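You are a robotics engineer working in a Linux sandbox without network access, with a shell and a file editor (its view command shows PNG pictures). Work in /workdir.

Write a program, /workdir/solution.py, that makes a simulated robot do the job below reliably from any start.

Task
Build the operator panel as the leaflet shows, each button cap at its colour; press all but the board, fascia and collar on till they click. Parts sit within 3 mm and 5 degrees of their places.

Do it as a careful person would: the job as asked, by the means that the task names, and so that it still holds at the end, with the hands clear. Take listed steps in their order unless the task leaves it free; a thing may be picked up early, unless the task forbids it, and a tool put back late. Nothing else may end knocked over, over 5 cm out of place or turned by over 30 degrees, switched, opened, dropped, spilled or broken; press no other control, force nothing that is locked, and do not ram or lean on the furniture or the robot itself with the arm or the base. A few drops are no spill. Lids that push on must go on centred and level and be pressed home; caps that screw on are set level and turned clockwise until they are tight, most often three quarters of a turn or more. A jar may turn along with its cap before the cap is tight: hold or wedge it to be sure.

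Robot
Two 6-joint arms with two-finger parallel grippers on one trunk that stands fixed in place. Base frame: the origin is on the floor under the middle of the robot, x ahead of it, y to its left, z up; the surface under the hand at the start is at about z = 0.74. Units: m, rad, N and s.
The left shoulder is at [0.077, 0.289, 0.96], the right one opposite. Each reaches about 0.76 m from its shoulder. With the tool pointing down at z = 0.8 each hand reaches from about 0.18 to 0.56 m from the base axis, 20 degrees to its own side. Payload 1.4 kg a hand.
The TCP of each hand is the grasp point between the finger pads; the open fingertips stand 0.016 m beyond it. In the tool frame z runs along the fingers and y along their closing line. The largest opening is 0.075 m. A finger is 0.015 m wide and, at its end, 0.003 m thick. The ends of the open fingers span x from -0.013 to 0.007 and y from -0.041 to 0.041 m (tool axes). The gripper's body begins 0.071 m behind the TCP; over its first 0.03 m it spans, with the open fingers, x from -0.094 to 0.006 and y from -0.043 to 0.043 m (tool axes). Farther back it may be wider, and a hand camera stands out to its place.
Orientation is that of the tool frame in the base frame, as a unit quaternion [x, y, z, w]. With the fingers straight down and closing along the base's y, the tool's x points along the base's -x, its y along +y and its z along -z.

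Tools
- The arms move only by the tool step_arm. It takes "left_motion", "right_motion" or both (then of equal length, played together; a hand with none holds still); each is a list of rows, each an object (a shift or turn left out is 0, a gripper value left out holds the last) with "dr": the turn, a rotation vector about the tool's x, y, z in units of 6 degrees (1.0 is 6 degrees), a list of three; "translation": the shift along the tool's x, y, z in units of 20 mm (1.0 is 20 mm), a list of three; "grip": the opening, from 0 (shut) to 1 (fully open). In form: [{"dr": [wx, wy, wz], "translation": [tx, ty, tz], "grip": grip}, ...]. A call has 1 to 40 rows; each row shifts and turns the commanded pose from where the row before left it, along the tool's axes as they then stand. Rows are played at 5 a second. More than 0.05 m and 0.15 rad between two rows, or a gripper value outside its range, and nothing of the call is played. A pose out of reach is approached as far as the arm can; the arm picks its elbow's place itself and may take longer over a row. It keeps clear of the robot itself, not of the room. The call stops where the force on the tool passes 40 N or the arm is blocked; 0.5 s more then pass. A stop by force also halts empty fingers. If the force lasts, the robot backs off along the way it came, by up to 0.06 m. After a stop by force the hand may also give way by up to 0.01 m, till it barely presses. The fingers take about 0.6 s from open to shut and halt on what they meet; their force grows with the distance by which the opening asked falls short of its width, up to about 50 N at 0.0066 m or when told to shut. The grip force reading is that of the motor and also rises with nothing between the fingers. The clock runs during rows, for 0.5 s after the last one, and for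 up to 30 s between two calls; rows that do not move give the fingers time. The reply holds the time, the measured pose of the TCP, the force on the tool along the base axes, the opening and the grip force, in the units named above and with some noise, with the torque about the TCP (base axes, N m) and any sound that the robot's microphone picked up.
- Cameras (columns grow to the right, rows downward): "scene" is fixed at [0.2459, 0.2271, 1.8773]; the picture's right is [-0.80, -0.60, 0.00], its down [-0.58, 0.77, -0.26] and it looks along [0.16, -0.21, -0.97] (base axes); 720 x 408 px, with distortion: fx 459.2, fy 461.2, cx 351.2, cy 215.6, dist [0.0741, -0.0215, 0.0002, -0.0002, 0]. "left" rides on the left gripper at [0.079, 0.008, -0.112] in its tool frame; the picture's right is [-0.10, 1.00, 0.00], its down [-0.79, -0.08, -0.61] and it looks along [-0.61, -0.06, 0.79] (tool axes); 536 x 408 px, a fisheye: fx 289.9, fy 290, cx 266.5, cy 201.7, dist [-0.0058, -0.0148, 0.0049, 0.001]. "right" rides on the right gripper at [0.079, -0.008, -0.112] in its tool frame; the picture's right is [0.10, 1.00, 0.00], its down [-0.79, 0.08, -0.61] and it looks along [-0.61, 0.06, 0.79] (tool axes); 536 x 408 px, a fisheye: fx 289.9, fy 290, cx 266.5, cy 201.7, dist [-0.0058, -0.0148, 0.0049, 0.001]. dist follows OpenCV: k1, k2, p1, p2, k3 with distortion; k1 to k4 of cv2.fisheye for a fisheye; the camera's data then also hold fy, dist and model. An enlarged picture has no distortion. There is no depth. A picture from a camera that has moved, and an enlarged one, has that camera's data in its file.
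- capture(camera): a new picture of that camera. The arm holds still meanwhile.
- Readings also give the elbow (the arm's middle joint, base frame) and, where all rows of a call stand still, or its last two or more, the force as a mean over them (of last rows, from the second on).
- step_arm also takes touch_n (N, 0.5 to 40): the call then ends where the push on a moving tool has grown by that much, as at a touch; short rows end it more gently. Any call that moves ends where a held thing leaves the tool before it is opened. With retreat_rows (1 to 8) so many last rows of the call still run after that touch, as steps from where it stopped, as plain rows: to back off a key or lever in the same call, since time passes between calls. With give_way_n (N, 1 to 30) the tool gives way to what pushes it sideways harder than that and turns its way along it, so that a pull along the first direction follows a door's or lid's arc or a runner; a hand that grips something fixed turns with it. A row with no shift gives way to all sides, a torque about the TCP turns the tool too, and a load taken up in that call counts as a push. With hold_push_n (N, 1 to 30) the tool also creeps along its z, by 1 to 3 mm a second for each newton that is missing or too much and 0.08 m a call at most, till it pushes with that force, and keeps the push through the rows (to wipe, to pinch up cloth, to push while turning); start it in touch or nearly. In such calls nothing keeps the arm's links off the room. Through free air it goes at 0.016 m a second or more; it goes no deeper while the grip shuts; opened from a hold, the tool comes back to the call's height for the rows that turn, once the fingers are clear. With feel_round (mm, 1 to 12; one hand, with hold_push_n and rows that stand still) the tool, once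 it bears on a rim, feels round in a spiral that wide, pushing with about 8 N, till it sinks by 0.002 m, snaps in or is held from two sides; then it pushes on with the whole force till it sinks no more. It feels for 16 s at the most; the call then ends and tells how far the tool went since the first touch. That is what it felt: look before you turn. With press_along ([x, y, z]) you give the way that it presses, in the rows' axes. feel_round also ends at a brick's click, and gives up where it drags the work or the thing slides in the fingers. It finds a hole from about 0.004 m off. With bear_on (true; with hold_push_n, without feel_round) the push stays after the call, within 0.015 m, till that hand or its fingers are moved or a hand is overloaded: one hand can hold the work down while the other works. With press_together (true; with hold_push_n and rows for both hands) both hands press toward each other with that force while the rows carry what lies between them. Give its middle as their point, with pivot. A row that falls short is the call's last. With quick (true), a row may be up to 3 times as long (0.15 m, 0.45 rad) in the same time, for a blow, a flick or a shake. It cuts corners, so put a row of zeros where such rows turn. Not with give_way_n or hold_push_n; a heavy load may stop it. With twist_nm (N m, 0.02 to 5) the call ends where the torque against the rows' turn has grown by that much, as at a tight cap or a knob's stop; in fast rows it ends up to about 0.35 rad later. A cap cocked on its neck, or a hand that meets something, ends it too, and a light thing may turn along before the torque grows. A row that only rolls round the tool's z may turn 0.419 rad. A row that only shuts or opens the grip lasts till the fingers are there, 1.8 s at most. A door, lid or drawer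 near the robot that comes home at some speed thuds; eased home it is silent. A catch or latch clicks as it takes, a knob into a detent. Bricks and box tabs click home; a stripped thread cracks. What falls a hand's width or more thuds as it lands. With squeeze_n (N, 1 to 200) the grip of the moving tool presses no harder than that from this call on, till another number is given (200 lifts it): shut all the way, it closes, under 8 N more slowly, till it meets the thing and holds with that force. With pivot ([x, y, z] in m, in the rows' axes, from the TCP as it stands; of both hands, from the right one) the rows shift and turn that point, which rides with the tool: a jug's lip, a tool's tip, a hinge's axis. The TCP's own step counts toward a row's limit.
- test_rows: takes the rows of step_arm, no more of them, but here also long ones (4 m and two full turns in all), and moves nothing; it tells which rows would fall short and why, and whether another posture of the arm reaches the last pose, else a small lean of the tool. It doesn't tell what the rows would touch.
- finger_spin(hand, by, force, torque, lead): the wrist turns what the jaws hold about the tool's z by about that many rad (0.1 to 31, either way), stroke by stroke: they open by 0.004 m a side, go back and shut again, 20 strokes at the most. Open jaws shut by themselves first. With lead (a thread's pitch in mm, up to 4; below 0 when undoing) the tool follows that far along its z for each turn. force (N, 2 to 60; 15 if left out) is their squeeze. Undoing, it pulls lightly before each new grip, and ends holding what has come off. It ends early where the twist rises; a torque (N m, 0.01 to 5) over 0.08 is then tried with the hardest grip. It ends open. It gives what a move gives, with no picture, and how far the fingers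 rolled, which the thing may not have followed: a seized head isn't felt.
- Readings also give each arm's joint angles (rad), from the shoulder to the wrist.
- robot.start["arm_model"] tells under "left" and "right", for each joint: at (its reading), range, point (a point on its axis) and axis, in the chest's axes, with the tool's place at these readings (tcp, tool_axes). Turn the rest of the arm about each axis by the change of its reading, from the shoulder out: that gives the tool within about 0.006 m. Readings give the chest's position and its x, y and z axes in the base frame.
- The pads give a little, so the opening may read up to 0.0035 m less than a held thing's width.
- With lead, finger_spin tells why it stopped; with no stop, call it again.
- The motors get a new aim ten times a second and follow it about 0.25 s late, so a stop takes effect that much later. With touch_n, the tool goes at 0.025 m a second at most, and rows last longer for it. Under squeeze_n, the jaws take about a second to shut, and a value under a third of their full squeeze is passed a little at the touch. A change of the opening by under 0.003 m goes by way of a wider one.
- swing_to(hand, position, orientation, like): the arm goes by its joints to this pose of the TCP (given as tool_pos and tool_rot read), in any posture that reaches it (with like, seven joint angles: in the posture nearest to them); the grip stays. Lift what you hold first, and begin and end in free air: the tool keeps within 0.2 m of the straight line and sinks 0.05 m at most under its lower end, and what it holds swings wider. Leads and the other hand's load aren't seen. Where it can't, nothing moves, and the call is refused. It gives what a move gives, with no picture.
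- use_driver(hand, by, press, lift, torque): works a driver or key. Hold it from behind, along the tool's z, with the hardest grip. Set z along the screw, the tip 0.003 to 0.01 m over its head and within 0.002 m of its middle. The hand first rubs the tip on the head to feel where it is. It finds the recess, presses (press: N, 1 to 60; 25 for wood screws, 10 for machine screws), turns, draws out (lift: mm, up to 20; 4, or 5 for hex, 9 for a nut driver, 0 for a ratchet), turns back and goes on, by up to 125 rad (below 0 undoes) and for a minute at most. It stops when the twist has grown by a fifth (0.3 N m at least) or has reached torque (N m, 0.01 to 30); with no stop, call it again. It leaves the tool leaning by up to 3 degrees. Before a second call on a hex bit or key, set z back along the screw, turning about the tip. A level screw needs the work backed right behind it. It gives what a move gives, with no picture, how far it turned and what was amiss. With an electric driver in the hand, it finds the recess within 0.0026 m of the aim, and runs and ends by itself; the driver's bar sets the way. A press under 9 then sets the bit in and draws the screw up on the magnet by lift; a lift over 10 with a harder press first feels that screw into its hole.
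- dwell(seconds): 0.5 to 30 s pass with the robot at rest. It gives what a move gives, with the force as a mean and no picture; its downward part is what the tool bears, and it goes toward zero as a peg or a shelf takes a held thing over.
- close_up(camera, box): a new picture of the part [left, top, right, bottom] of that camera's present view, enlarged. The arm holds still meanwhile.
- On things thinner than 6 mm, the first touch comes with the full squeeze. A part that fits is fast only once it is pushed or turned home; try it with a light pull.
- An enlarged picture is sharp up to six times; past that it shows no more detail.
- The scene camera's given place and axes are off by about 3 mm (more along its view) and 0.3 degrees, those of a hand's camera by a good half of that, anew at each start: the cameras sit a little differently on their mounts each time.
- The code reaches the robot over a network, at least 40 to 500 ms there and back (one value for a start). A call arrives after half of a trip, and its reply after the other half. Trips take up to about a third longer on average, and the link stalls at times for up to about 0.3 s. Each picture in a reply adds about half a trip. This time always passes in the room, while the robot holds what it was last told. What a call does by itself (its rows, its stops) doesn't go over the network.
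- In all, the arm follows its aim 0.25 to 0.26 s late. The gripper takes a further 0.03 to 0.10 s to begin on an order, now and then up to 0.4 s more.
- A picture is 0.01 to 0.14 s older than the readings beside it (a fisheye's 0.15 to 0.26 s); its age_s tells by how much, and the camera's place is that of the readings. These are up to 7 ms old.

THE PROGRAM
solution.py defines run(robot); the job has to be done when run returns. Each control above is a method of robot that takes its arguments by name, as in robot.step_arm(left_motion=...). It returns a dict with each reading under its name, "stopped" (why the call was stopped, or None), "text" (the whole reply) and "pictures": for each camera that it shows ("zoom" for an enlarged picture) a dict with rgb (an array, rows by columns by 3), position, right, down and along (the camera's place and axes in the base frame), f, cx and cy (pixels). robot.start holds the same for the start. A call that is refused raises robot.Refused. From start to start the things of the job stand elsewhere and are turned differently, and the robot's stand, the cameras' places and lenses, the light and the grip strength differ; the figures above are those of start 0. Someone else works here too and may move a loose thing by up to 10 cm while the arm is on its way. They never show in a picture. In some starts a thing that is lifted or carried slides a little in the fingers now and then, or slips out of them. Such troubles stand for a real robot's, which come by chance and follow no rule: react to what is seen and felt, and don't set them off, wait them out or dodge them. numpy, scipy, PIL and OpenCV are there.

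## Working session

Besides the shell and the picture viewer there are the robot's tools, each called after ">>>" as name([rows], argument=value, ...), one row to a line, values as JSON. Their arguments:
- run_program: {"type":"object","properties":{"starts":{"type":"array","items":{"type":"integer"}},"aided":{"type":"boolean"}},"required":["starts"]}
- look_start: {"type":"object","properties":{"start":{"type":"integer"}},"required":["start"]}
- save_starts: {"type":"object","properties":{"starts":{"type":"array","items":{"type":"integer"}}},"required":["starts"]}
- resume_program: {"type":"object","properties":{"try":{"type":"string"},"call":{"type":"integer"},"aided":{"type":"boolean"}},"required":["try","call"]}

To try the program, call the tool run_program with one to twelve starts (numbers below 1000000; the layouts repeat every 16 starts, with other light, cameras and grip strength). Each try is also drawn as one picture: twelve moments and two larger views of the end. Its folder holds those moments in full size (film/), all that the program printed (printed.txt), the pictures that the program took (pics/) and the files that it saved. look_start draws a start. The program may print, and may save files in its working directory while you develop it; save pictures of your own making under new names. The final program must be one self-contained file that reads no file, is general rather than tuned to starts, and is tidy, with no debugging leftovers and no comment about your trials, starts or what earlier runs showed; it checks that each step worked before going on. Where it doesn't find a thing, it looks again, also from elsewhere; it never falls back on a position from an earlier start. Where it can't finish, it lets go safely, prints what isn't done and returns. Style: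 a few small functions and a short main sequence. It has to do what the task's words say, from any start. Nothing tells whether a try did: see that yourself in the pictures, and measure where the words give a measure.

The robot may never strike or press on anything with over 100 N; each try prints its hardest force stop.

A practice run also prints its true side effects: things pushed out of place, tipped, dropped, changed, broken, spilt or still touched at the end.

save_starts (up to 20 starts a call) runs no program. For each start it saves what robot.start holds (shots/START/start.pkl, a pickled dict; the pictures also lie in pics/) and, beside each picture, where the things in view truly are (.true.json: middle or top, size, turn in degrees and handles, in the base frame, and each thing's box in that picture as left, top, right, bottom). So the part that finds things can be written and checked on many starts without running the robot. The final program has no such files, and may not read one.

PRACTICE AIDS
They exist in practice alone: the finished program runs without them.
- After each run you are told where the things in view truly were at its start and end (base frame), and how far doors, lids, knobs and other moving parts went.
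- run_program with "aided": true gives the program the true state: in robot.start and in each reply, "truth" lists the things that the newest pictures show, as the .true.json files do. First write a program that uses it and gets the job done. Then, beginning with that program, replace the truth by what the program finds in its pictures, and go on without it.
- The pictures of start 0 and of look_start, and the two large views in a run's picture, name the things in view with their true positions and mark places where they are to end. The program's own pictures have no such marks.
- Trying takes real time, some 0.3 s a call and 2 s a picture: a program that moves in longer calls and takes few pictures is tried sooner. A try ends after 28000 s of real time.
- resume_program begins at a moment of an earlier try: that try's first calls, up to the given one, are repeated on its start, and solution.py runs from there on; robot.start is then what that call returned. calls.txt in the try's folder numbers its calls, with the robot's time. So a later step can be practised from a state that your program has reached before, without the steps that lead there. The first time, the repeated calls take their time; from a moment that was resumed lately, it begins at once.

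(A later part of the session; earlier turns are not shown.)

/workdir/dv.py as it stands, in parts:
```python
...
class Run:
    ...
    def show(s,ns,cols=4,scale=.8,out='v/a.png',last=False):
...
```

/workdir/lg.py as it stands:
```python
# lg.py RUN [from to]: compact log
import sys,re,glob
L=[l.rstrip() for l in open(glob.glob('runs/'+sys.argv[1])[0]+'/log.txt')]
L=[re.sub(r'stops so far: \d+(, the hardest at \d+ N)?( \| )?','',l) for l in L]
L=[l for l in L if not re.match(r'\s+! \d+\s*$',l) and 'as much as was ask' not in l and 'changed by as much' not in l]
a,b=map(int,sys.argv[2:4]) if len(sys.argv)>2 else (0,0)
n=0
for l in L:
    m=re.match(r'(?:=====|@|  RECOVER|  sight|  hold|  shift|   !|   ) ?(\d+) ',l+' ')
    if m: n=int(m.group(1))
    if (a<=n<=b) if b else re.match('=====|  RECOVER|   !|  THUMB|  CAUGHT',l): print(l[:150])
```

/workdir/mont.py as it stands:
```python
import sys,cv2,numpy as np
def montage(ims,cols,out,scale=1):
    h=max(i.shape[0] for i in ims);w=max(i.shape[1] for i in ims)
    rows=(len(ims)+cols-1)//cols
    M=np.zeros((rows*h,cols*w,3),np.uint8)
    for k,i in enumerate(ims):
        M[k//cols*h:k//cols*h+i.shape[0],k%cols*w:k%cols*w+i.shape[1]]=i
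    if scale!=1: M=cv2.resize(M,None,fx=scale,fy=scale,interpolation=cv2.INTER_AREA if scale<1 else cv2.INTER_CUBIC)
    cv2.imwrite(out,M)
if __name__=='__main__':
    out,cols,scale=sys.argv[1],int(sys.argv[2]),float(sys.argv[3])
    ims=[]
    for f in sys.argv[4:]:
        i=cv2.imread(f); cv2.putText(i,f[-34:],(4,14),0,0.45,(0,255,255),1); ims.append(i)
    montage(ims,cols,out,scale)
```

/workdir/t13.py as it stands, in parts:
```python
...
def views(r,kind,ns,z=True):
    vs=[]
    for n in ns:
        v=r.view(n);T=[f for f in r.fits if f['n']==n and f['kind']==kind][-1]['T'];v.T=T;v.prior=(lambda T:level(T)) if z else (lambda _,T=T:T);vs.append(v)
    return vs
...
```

>>> run_program(starts=[0,2,13,4])

```text
start 0: the program ran to its end; ended at 327 s after 207 calls; force stops 0; side effects: none; picture: runs/025_start0/film.png
truly, at the start (base frame, m): green circuit board middle [0.572, 0.305, 0.767], turned -86.0 degrees; black fascia middle [0.682, -0.297, 0.747], turned -10.0 degrees; yellow collar middle [0.337, -0.311, 0.744], turned -74.0 degrees; orange relay middle [0.636, 0.043, 0.749], turned 2.0 degrees; orange relay middle [0.401, -0.071, 0.749], turned -82.0 degrees; blue screen middle [0.34, 0.269, 0.747], turned -92.0 degrees; grey push rivet middle [0.343, 0.184, 0.753], turned 140.0 degrees; grey push rivet middle [0.642, -0.003, 0.753], turned -161.0 degrees; grey push rivet middle [0.651, -0.111, 0.753], turned 70.0 degrees; grey push rivet middle [0.654, -0.054, 0.753], turned -81.0 degrees; white glass window middle [0.49, 0.48, 0.747], turned 129.0 degrees; green button cap middle [0.365, -0.219, 0.748], turned 29.0 degrees; blue button cap middle [0.435, -0.343, 0.748], turned 114.0 degrees; white button cap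 middle [0.349, -0.099, 0.748], turned -49.0 degrees; orange button cap middle [0.395, -0.131, 0.748], turned -43.0 degrees; yellow button cap middle [0.516, -0.372, 0.748], turned -79.0 degrees
truly, at the end (base frame, m): green circuit board middle [0.572, 0.305, 0.767], turned -86.0 degrees; black fascia middle [0.682, -0.297, 0.747], turned -10.0 degrees; yellow collar middle [0.337, -0.311, 0.744], turned -74.0 degrees; orange relay middle [0.637, 0.044, 0.749], turned 2.0 degrees; orange relay middle [0.401, -0.071, 0.749], turned -82.0 degrees; blue screen middle [0.34, 0.269, 0.747], turned -92.0 degrees; grey push rivet middle [0.343, 0.184, 0.753], turned 140.0 degrees; grey push rivet middle [0.642, -0.003, 0.753], turned -161.0 degrees; grey push rivet middle [0.651, -0.111, 0.753], turned 70.0 degrees; grey push rivet middle [0.654, -0.054, 0.753], turned -81.0 degrees; white glass window middle [0.49, 0.48, 0.747], turned 129.0 degrees; green button cap middle [0.365, -0.219, 0.748], turned 29.0 degrees; blue button cap middle [0.435, -0.343, 0.748], turned 114.0 degrees; white button cap middle [0.349, -0.099, 0.748], turned -49.0 degrees; orange button cap middle [0.395, -0.131, 0.748], turned -43.0 degrees; yellow button cap middle [0.516, -0.372, 0.748], turned -79.0 degrees
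the relay is not where it was; looking again
the relay is not where it was; looking again
the relay is not where it was; looking again
the relay is not where it was; looking again
the fingers did not get down to the relay; looking again
Stopped: the fingers did not get down to the relay
Not fitted: board, screen, relay, relay, fascia, rivet, rivet, rivet, rivet, window, cap, cap, cap, cap, cap, cap, knob, knob, collar, mushroom
calls 207 real 381 wait 340

start 2: the program ran to its end; ended at 196 s after 141 calls; force stops 0; side effects: none; picture: runs/025_start2/film.png
truly, at the start (base frame, m): green circuit board middle [0.676, 0.383, 0.767], turned -85.0 degrees; black fascia middle [0.633, -0.215, 0.747], turned -85.0 degrees; yellow collar middle [0.356, -0.143, 0.744], turned 174.0 degrees; orange relay middle [0.705, 0.183, 0.749], turned 35.0 degrees; orange relay middle [0.384, 0.199, 0.749], turned 119.0 degrees; blue screen middle [0.417, 0.421, 0.747], turned -179.0 degrees; grey push rivet middle [0.459, -0.08, 0.753], turned -63.0 degrees; grey push rivet middle [0.431, -0.181, 0.753], turned 128.0 degrees; grey push rivet middle [0.69, 0.022, 0.753], turned -2.0 degrees; grey push rivet middle [0.568, 0.229, 0.753], turned 88.0 degrees; white glass window middle [0.49, 0.307, 0.747], turned 35.0 degrees; green button cap middle [0.473, -0.306, 0.748], turned -100.0 degrees; blue button cap middle [0.571, -0.442, 0.748], turned 93.0 degrees; white button cap middle [0.416, -0.066, 0.748], turned 96.0 degrees; orange button cap middle [0.382, -0.213, 0.748], turned 32.0 degrees; yellow button cap middle [0.43, -0.281, 0.748], turned -92.0 degrees
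truly, at the end (base frame, m): green circuit board middle [0.676, 0.383, 0.767], turned -85.0 degrees; black fascia middle [0.633, -0.215, 0.747], turned -85.0 degrees; yellow collar middle [0.356, -0.143, 0.744], turned 174.0 degrees; orange relay middle [0.705, 0.183, 0.749], turned 35.0 degrees; orange relay middle [0.384, 0.199, 0.749], turned 119.0 degrees; blue screen middle [0.417, 0.421, 0.747], turned -179.0 degrees; grey push rivet middle [0.459, -0.08, 0.753], turned -63.0 degrees; grey push rivet middle [0.431, -0.181, 0.753], turned 128.0 degrees; grey push rivet middle [0.69, 0.022, 0.753], turned -2.0 degrees; grey push rivet middle [0.568, 0.229, 0.753], turned 88.0 degrees; white glass window middle [0.49, 0.307, 0.747], turned 35.0 degrees; green button cap middle [0.473, -0.306, 0.748], turned -100.0 degrees; blue button cap middle [0.571, -0.442, 0.748], turned 93.0 degrees; white button cap middle [0.416, -0.066, 0.748], turned 96.0 degrees; orange button cap middle [0.382, -0.213, 0.748], turned 32.0 degrees; yellow button cap middle [0.43, -0.281, 0.748], turned -92.0 degrees
Stopped: row 2 steps farther than a row can; nothing moved
Not fitted: board, screen, relay, relay, fascia, rivet, rivet, rivet, rivet, window, cap, cap, cap, cap, cap, cap, knob, knob, collar, mushroom
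calls 140 real 253 wait 225

start 13: the program ran to its end; ended at 761 s after 490 calls; force stops 0; side effects: op fascia is still touched; picture: runs/025_start13/film.png
truly, at the start (base frame, m): green circuit board middle [0.741, 0.468, 0.767], turned -60.0 degrees; black fascia middle [0.688, -0.14, 0.747], turned 74.0 degrees; yellow collar middle [0.417, 0.167, 0.744], turned -162.0 degrees; orange relay middle [0.52, 0.364, 0.749], turned -72.0 degrees; orange relay middle [0.466, 0.517, 0.749], turned -82.0 degrees; blue screen middle [0.512, 0.434, 0.747], turned 89.0 degrees; grey push rivet middle [0.477, 0.273, 0.753], turned 111.0 degrees; grey push rivet middle [0.416, -0.061, 0.753], turned -84.0 degrees; grey push rivet middle [0.577, 0.346, 0.753], turned -159.0 degrees; grey push rivet middle [0.461, 0.022, 0.753], turned 162.0 degrees; white glass window middle [0.426, 0.388, 0.747], turned 102.0 degrees; green button cap middle [0.546, -0.271, 0.748], turned 108.0 degrees; blue button cap middle [0.437, -0.314, 0.748], turned -35.0 degrees; white button cap middle [0.505, -0.02, 0.748], turned 103.0 degrees; orange button cap middle [0.526, -0.148, 0.748], turned 108.0 degrees; yellow button cap middle [0.45, -0.14, 0.748], turned -87.0 degrees
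truly, at the end (base frame, m): green circuit board middle [0.615, 0.15, 0.779], turned -90.0 degrees; black fascia middle [0.288, 0.466, 0.95], turned 43.0 degrees; yellow collar middle [0.417, 0.167, 0.744], turned -162.0 degrees; orange relay middle [0.596, 0.106, 0.768], turned -90.0 degrees; orange relay middle [0.596, 0.198, 0.768], turned -90.0 degrees; blue screen middle [0.637, 0.162, 0.77], turned 90.0 degrees; grey push rivet middle [0.477, 0.273, 0.753], turned 111.0 degrees; grey push rivet middle [0.416, -0.061, 0.753], turned -84.0 degrees; grey push rivet middle [0.577, 0.346, 0.753], turned -159.0 degrees; grey push rivet middle [0.461, 0.022, 0.753], turned 162.0 degrees; white glass window middle [0.426, 0.388, 0.747], turned 102.0 degrees; green button cap middle [0.546, -0.271, 0.748], turned 108.0 degrees; blue button cap middle [0.437, -0.314, 0.748], turned -35.0 degrees; white button cap middle [0.505, -0.02, 0.748], turned 103.0 degrees; orange button cap middle [0.419, 0.101, 0.748], turned 137.0 degrees; yellow button cap middle [0.45, -0.14, 0.748], turned -87.0 degrees
the fascia is not seen in the hand; looking again
the fascia is not seen in the hand; looking again
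the fascia is not seen in the hand; looking again
the fascia is not seen in the hand; looking again
the fascia is not seen in the hand; looking again
Stopped: the fascia is not seen in the hand
Not fitted: fascia, rivet, rivet, rivet, rivet, window, cap, cap, cap, cap, cap, cap, knob, knob, collar, mushroom
calls 490 real 942 wait 898

start 4: the program ran to its end; ended at 49 s after 39 calls; force stops 0; side effects: none; picture: runs/025_start4/film.png
truly, at the start (base frame, m): green circuit board middle [0.47, 0.375, 0.767], turned -90.0 degrees; black fascia middle [0.488, -0.203, 0.747], turned -94.0 degrees; yellow collar middle [0.258, -0.283, 0.744], turned 17.0 degrees; orange relay middle [0.255, 0.406, 0.749], turned 163.0 degrees; orange relay middle [0.574, 0.392, 0.749], turned 119.0 degrees; blue screen middle [0.32, 0.468, 0.747], turned 49.0 degrees; grey push rivet middle [0.22, 0.341, 0.753], turned 147.0 degrees; grey push rivet middle [0.283, 0.205, 0.753], turned -176.0 degrees; grey push rivet middle [0.37, 0.271, 0.753], turned -28.0 degrees; grey push rivet middle [0.291, 0.117, 0.753], turned 32.0 degrees; white glass window middle [0.286, 0.3, 0.747], turned -68.0 degrees; green button cap middle [0.365, -0.095, 0.748], turned -112.0 degrees; blue button cap middle [0.282, -0.382, 0.748], turned 15.0 degrees; white button cap middle [0.284, -0.017, 0.748], turned -47.0 degrees; orange button cap middle [0.37, -0.139, 0.748], turned -69.0 degrees; yellow button cap middle [0.333, -0.186, 0.748], turned 163.0 degrees
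truly, at the end (base frame, m): green circuit board middle [0.47, 0.375, 0.767], turned -90.0 degrees; black fascia middle [0.488, -0.203, 0.747], turned -94.0 degrees; yellow collar middle [0.258, -0.283, 0.744], turned 17.0 degrees; orange relay middle [0.255, 0.406, 0.749], turned 163.0 degrees; orange relay middle [0.574, 0.392, 0.749], turned 119.0 degrees; blue screen middle [0.32, 0.468, 0.747], turned 49.0 degrees; grey push rivet middle [0.22, 0.341, 0.753], turned 147.0 degrees; grey push rivet middle [0.283, 0.205, 0.753], turned -176.0 degrees; grey push rivet middle [0.37, 0.271, 0.753], turned -28.0 degrees; grey push rivet middle [0.291, 0.117, 0.753], turned 32.0 degrees; white glass window middle [0.286, 0.3, 0.747], turned -68.0 degrees; green button cap middle [0.365, -0.095, 0.748], turned -112.0 degrees; blue button cap middle [0.282, -0.382, 0.748], turned 15.0 degrees; white button cap middle [0.284, -0.017, 0.748], turned -47.0 degrees; orange button cap middle [0.37, -0.139, 0.748], turned -69.0 degrees; yellow button cap middle [0.333, -0.186, 0.748], turned 163.0 degrees
Stopped: row 10 steps farther than a row can; nothing moved
Not fitted: board, screen, relay, relay, fascia, rivet, rivet, rivet, rivet, window, cap, cap, cap, cap, cap, cap, knob, knob, collar, mushroom
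calls 38 real 64 wait 62
```

```bash
cd /workdir && python lg.py 025_start0 0 999 | head -30; python lg.py 025_start13; python lg.py 025_start2 0 999; python - <<'E'
from dv import *
ims=[]
r=Run('025_start0');ns=[n for n,v in r.views.items() if 'sight' in v['caller']];print(ns)
for n in ns[:2]+ns[-1:]: r.show([n],1,1,out='v/t.png',last=True);ims.append(cv2.imread('v/t.png'))
r=Run('025_start13');ns=[n for n,v in r.views.items() if n>430];print(ns)
for n in ns[-6:-3]: r.show([n],1,1,out='v/t.png');ims.append(cv2.imread('v/t.png'))
montage(ims,3,'v/a.png',.8)
E
```

```text
@136 surveyed
===== 136 relay l p40 w18 [642.  42.] -> [464. 228.] aside
  sight 139 q0.96 -2.7 -0.2 1.2 0.0
    144 lower x5  : -0.2 -0.1 -0.4 Fz -0.5
  RECOVER 146 the relay is not where it was
===== 150 relay l p40 w18 [642.  41.] -> [464. 228.] aside
  sight 153 q0.94 -2.6 -0.8 0.8 -0.0
    158 lower x5  : -0.6 0.2 -0.9 Fz 0.2
  RECOVER 160 the relay is not where it was
===== 164 relay l p40 w18 [641.  42.] -> [464. 228.] aside
  sight 167 q0.98 -2.4 -1.0 1.1 -0.2
    171 lower x4  : -0.6 -0.3 -0.6 Fz 0.3
  RECOVER 173 the relay is not where it was
===== 177 relay l p40 w18 [642.  42.] -> [464. 228.] aside
  sight 180 q0.99 -2.3 -1.3 0.6 -0.1
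    185 lower x5  : -0.0 0.5 0.9 Fz 0.4
  RECOVER 187 the relay is not where it was
===== 191 relay l p40 w18 [642.  42.] -> [464. 228.] aside
  sight 194 q1.00 -2.4 -0.6 0.9 -0.3
    198 lower x4  : -1.2 0.5 1.9 Fz 0.0
  sight 200 q0.92 4.6 -1.5 -0.0 -3.9
    204 lower x4  : 3.0 -1.8 11.1 Fz 2.9
===== 131 board l p40 w34 [739. 449.] -> [613. 133.] FINAL
  CAUGHT 161
  CAUGHT 175
===== 196 screen l p30 w72 [510. 417.] -> [634. 146.] FINAL
===== 222 relay l p20 w22 [464. 500.] -> [594. 180.] FINAL
===== 250 relay l p25 w22 [517. 346.] -> [594.  88.] FINAL
===== 281 orange cap r p15 w18 [ 522. -164.] -> [416.  84.] aside
===== 309 knob r p15 w22 [536. -99.] -> [392. -36.] aside
===== 334 fascia r p45 w35 [ 686. -157.] -> [ 632. -132.] aside
===== 361 fascia l p50 w35 [ 632. -132.] -> [584. 444.] aside
  RECOVER 383 the fascia is not seen in the hand
===== 398 fascia l p50 w35 [ 632. -132.] -> [584. 444.] aside
  RECOVER 417 the fascia is not seen in the hand
===== 432 fascia l p50 w35 [ 632. -132.] -> [584. 444.] aside
  RECOVER 450 the fascia is not seen in the hand
===== 465 fascia l p50 w35 [ 632. -132.] -> [584. 444.] aside
  RECOVER 485 the fascia is not seen in the hand
@135 surveyed
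===== 135 relay l p50 w18 [707. 176.] -> [464. 180.] aside
  sight 139 q0.88 6.2 -3.3 0.4 0.8
[139, 146, 153, 160, 167, 173, 180, 187, 194, 200]
[432, 435, 442, 450, 454, 465, 468, 476, 485, 489]
```

View /workdir/v/a.png

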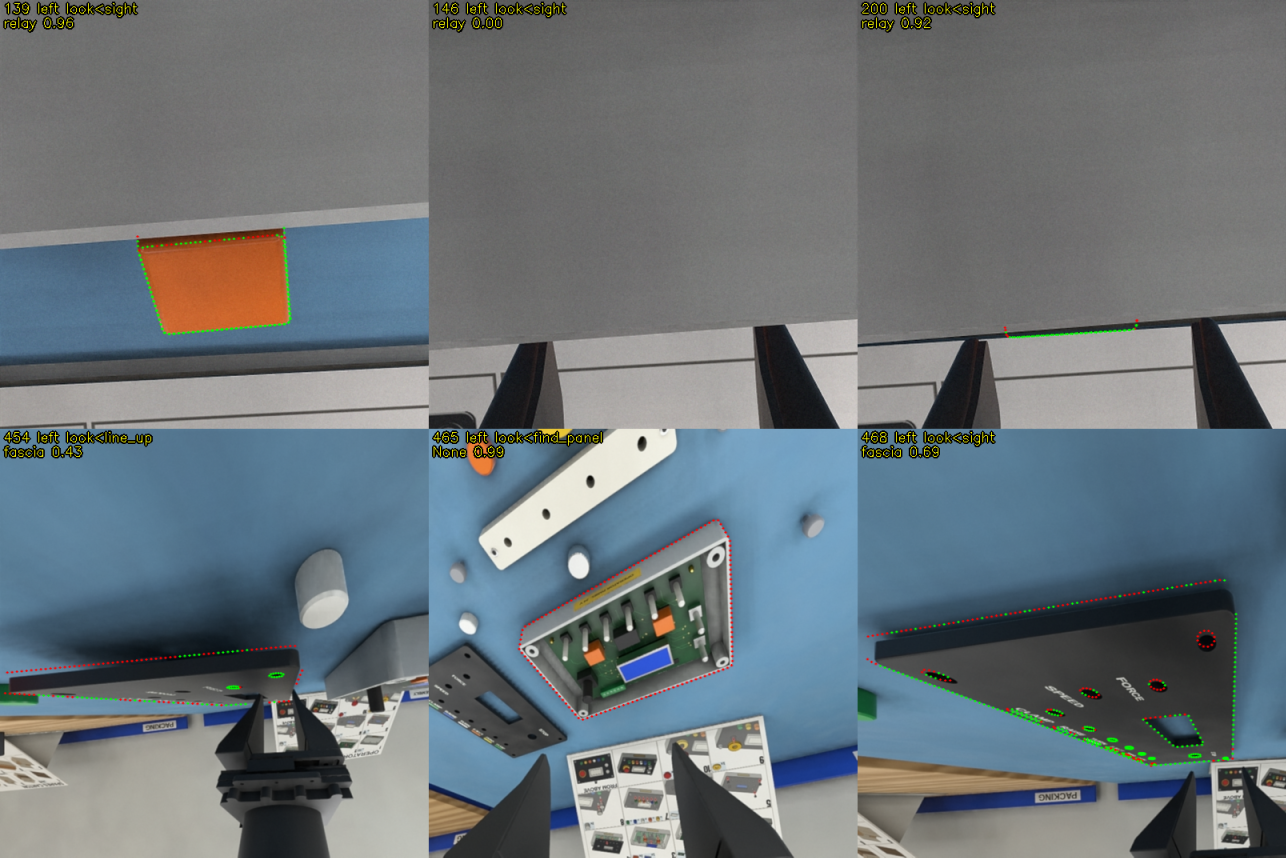

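```bash
cd /workdir; wc -l src/*; cat src/1_geom.py src/2_kin.py
```

```text
   93 src/1_geom.py
  107 src/2_kin.py
  126 src/3_shapes.py
  241 src/4_vision.py
  160 src/5_arm.py
  255 src/6_survey.py
  228 src/7_plan.py
  261 src/8_skills.py
  213 src/9_main.py
 1684 total
"""Builds the operator panel with two arms and their hand cameras.

Lengths are in millimetres, angles in radians, heights from the table top. A pose is a
4 x 4 matrix. A part's own frame has its origin under its middle, x to the operator's
right and y away from the operator.
"""
import re
from copy import copy
from functools import cached_property, partial
from itertools import islice

import cv2
import numpy as np
from numpy.linalg import inv, norm
from scipy.optimize import least_squares, linear_sum_assignment
from scipy.spatial import KDTree
from scipy.spatial.transform import Rotation

DEG = np.pi / 180
TABLE = np.array([0, 0, 740])


class Trouble(Exception):
    """A step went wrong."""


class Lost(Trouble):
    """A part is not where it was thought to be."""

    def __init__(self, message, thing):
        super().__init__(message)
        self.thing = thing


# ---------------------------------------------------------------- poses

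def shift(x=0, y=0, z=0):
    offset = np.stack(np.broadcast_arrays(x, y, z), -1)
    T = np.tile(np.eye(4), offset.shape[:-1] + (1, 1))
    T[..., :3, 3] = offset
    return T


def turn(axis, angle):
    i, j = {'x': (1, 2), 'y': (2, 0), 'z': (0, 1)}[axis]
    T = np.tile(np.eye(4), np.shape(angle) + (1, 1))
    T[..., i, i] = T[..., j, j] = np.cos(angle)
    T[..., j, i] = np.sin(angle)
    T[..., i, j] = -T[..., j, i]
    return T


def twist(v):
    """The pose of a shift and a rotation vector."""
    T = shift(*v[:3])
    T[:3, :3] = Rotation.from_rotvec(v[3:]).as_matrix()
    return T


def untwist(T):
    return np.concatenate([T[..., :3, 3], Rotation.from_matrix(T[..., :3, :3]).as_rotvec()], -1)


def apply(T, points):
    return np.asarray(points) @ np.swapaxes(T[..., :3, :3], -1, -2) + (
        T[..., None, :3, 3] if T.ndim > 2 else T[:3, 3])


def heading(T):
    """The turn of a pose about the vertical, taken from its y axis."""
    return np.arctan2(-T[..., 0, 1], T[..., 1, 1])


def tilt(T):
    return np.arccos(np.clip(T[..., 2, 2], -1, 1))


def wrap(angle):
    return (angle + np.pi) % (2 * np.pi) - np.pi


def level(T, z=0):
    """The upright pose at height z under a pose."""
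    return shift(T[0, 3], T[1, 3], z) @ turn('z', heading(T))


DOWN = turn('y', np.pi)


def aim(point, yaw, pitch):
    """A tool pose with a level closing line; pitch leans the fingers forward."""
    return shift(*point) @ turn('z', yaw) @ turn('y', -pitch) @ DOWN


# ---------------------------------------------------------------- arm kinematics

BASES = {'left': (60, 300, 220), 'right': (60, -300, 220)}
UPPER, FORE, KINK = 264, np.hypot(245, 60), np.arctan2(60, 245)
WRIST = shift(-44, 0, -166.3)
LOW = np.array([-2.2, -1.536, KINK + 0.15, -1.536, -1.536, -2.059])
HIGH = np.array([2.2, 2.059, 3.054, 1.536, 1.536, 2.059])
HAND_CORNERS = np.array([(x, side * y, z) for side in (1, -1) for x, y, z in (
    (6, 40, 16), (16, 62, -60), (-110, 62, -60), (100, 26, -101), (110, 26, -120), (110, 0, -120), (100, 26, -139))])
STIFFNESS = np.array([80, 80, 80, 10, 10, 10]) * 1000


def forward(q):
    """The tool pose, from the arm's base, for joint angles."""
    a, b, c, d, e, f = np.moveaxis(q, -1, 0)
    return (turn('z', a) @ shift(20) @ turn('y', b) @ shift(z=UPPER) @ turn('y', c - np.pi / 2)
            @ shift(245, 0, 60) @ turn('y', d - np.pi / 2) @ shift(z=-74) @ turn('x', e)
            @ turn('z', f) @ DOWN @ inv(WRIST))


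def inverse(T):
    """Joint angles for a tool pose; out of reach, the elbow's angle is past its limit."""
    x, y, z = np.moveaxis((T @ WRIST)[..., :3, 3], -1, 0)
    a = np.arctan2(y, x)
    M = turn('z', -a) @ T @ DOWN
    lean = np.arctan2(M[..., 0, 2], M[..., 2, 2])
    r, z = np.hypot(x, y) - 20 + 74 * np.sin(lean), z + 74 * np.cos(lean)
    cosine = (r * r + z * z - UPPER ** 2 - FORE ** 2) / (2 * UPPER * FORE)
    bend = np.arccos(np.clip(cosine, -1, 1)) - np.maximum(cosine - 1, 0) * 10
    b = np.arctan2(r, z) - np.arctan2(FORE * np.sin(bend), UPPER + FORE * np.cos(bend))
    return np.stack([a, b, bend + KINK, lean + np.pi - b - bend - KINK,
                     -np.arcsin(np.clip(M[..., 1, 2], -1, 1)),
                     np.arctan2(M[..., 1, 0], M[..., 1, 1])], -1)


def weight_torques(q):
    """What the arm's weight puts on each joint, up to a factor."""
    _, b, c, d, e, _ = np.moveaxis(q, -1, 0)
    hand = np.sin(b + c + d) * np.cos(e)
    fore = 0.392 * np.sin(b + c) - 0.096 * np.cos(b + c) + 0.12 * hand
    return np.stack([0 * b, 0.58 * np.sin(b) + fore, fore, hand,
                     -np.cos(b + c + d) * np.sin(e), 0 * b], -1)


class Calibration:
    """Links the readings of an arm to where its tool truly is.

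    The terms are joint offsets, sag per joint, the pose of the base and that of the tool.
    """
    SPREAD = np.array([0.05] * 6 + [0.04] * 6 + [30, 30, 10, 0.015, 0.015, 0.07]
                      + [1, 1, 1.5, 0.006, 0.006, 0.006])

    def __init__(self, side):
        self.base = shift(*BASES[side])
        self.terms = np.zeros(len(self.SPREAD))
        self.sights = []

    def parts(self, terms):
        return terms[:6], terms[6:12], self.base @ twist(terms[12:18]), twist(terms[18:])

    def true_pose(self, reading, terms=None):
        offset, sag, base, tool = self.parts(self.terms if terms is None else terms)
        q = inverse(inv(self.base) @ reading)
        return base @ forward(q + offset + sag * weight_torques(q)) @ tool

    def clearance(self, points):
        """How far sets of points stay from the robot's beam and the foot of the arm."""
        offset, _, base, _ = self.parts(self.terms)
        x, y, z = np.moveaxis(apply(turn('z', -offset[0]) @ inv(base), points), -1, 0)
        foot = np.hypot(x, y) - np.interp(z, (-90, 0), (40, 62))
        return np.minimum(np.maximum(x - 96, z + 110), foot).min(-1)

    def joints(self, T):
        """The joint readings at which the tool is truly at T, and the room to the arm's limits."""
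        offset, sag, base, tool = self.parts(self.terms)
        q = true = inverse(inv(base) @ T @ inv(tool))
        for _ in range(3):
            q = true - offset - sag * weight_torques(q)
        room = np.minimum(q - LOW, HIGH - q)
        room[..., 2] = np.minimum(room[..., 2], true[..., 2] - LOW[2]) - 0.05
        return q, np.minimum(room.min(-1), 0.03 + self.clearance(apply(T, HAND_CORNERS)) / 80)

    def command(self, T, force=0, point=(0, 0, 0)):
        """The command that holds the tool at T while a point of its frame presses down.

        The joints are springs, so each is led by the torque that the force needs of it.
        """
        q = np.clip(self.joints(T)[0], LOW, HIGH)
        ahead, behind = (apply(forward(q[..., None, :] + np.eye(6) * step), [point])[..., 0, 2]
                         for step in (1e-4, -1e-4))
        return self.base @ forward(q - np.asarray(force)[..., None] * (ahead - behind) / 2e-4 / STIFFNESS)

    def learn(self, reading, seen, landmark, covariance):
        """Refits the terms after a landmark of known pose was seen from the tool."""
        floor = np.diag(np.square([0.3, 0.3, 0.3, 0.002, 0.002, 0.002]))
        whiten = np.linalg.cholesky(inv(covariance + floor)).T
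        self.sights.append((reading, seen, inv(landmark), whiten))
        readings, seens, homes, whitens = map(np.array, zip(*self.sights))

        def misfit(scaled):
            error = untwist(homes @ self.true_pose(readings, scaled * self.SPREAD) @ seens)
            error = (whitens @ error[..., None])[..., 0]
            return np.r_[(error / (1 + (error ** 2).sum(1, keepdims=True) / 16) ** 0.3).ravel(), scaled]

        self.terms = least_squares(misfit, self.terms / self.SPREAD, max_nfev=30).x * self.SPREAD
```

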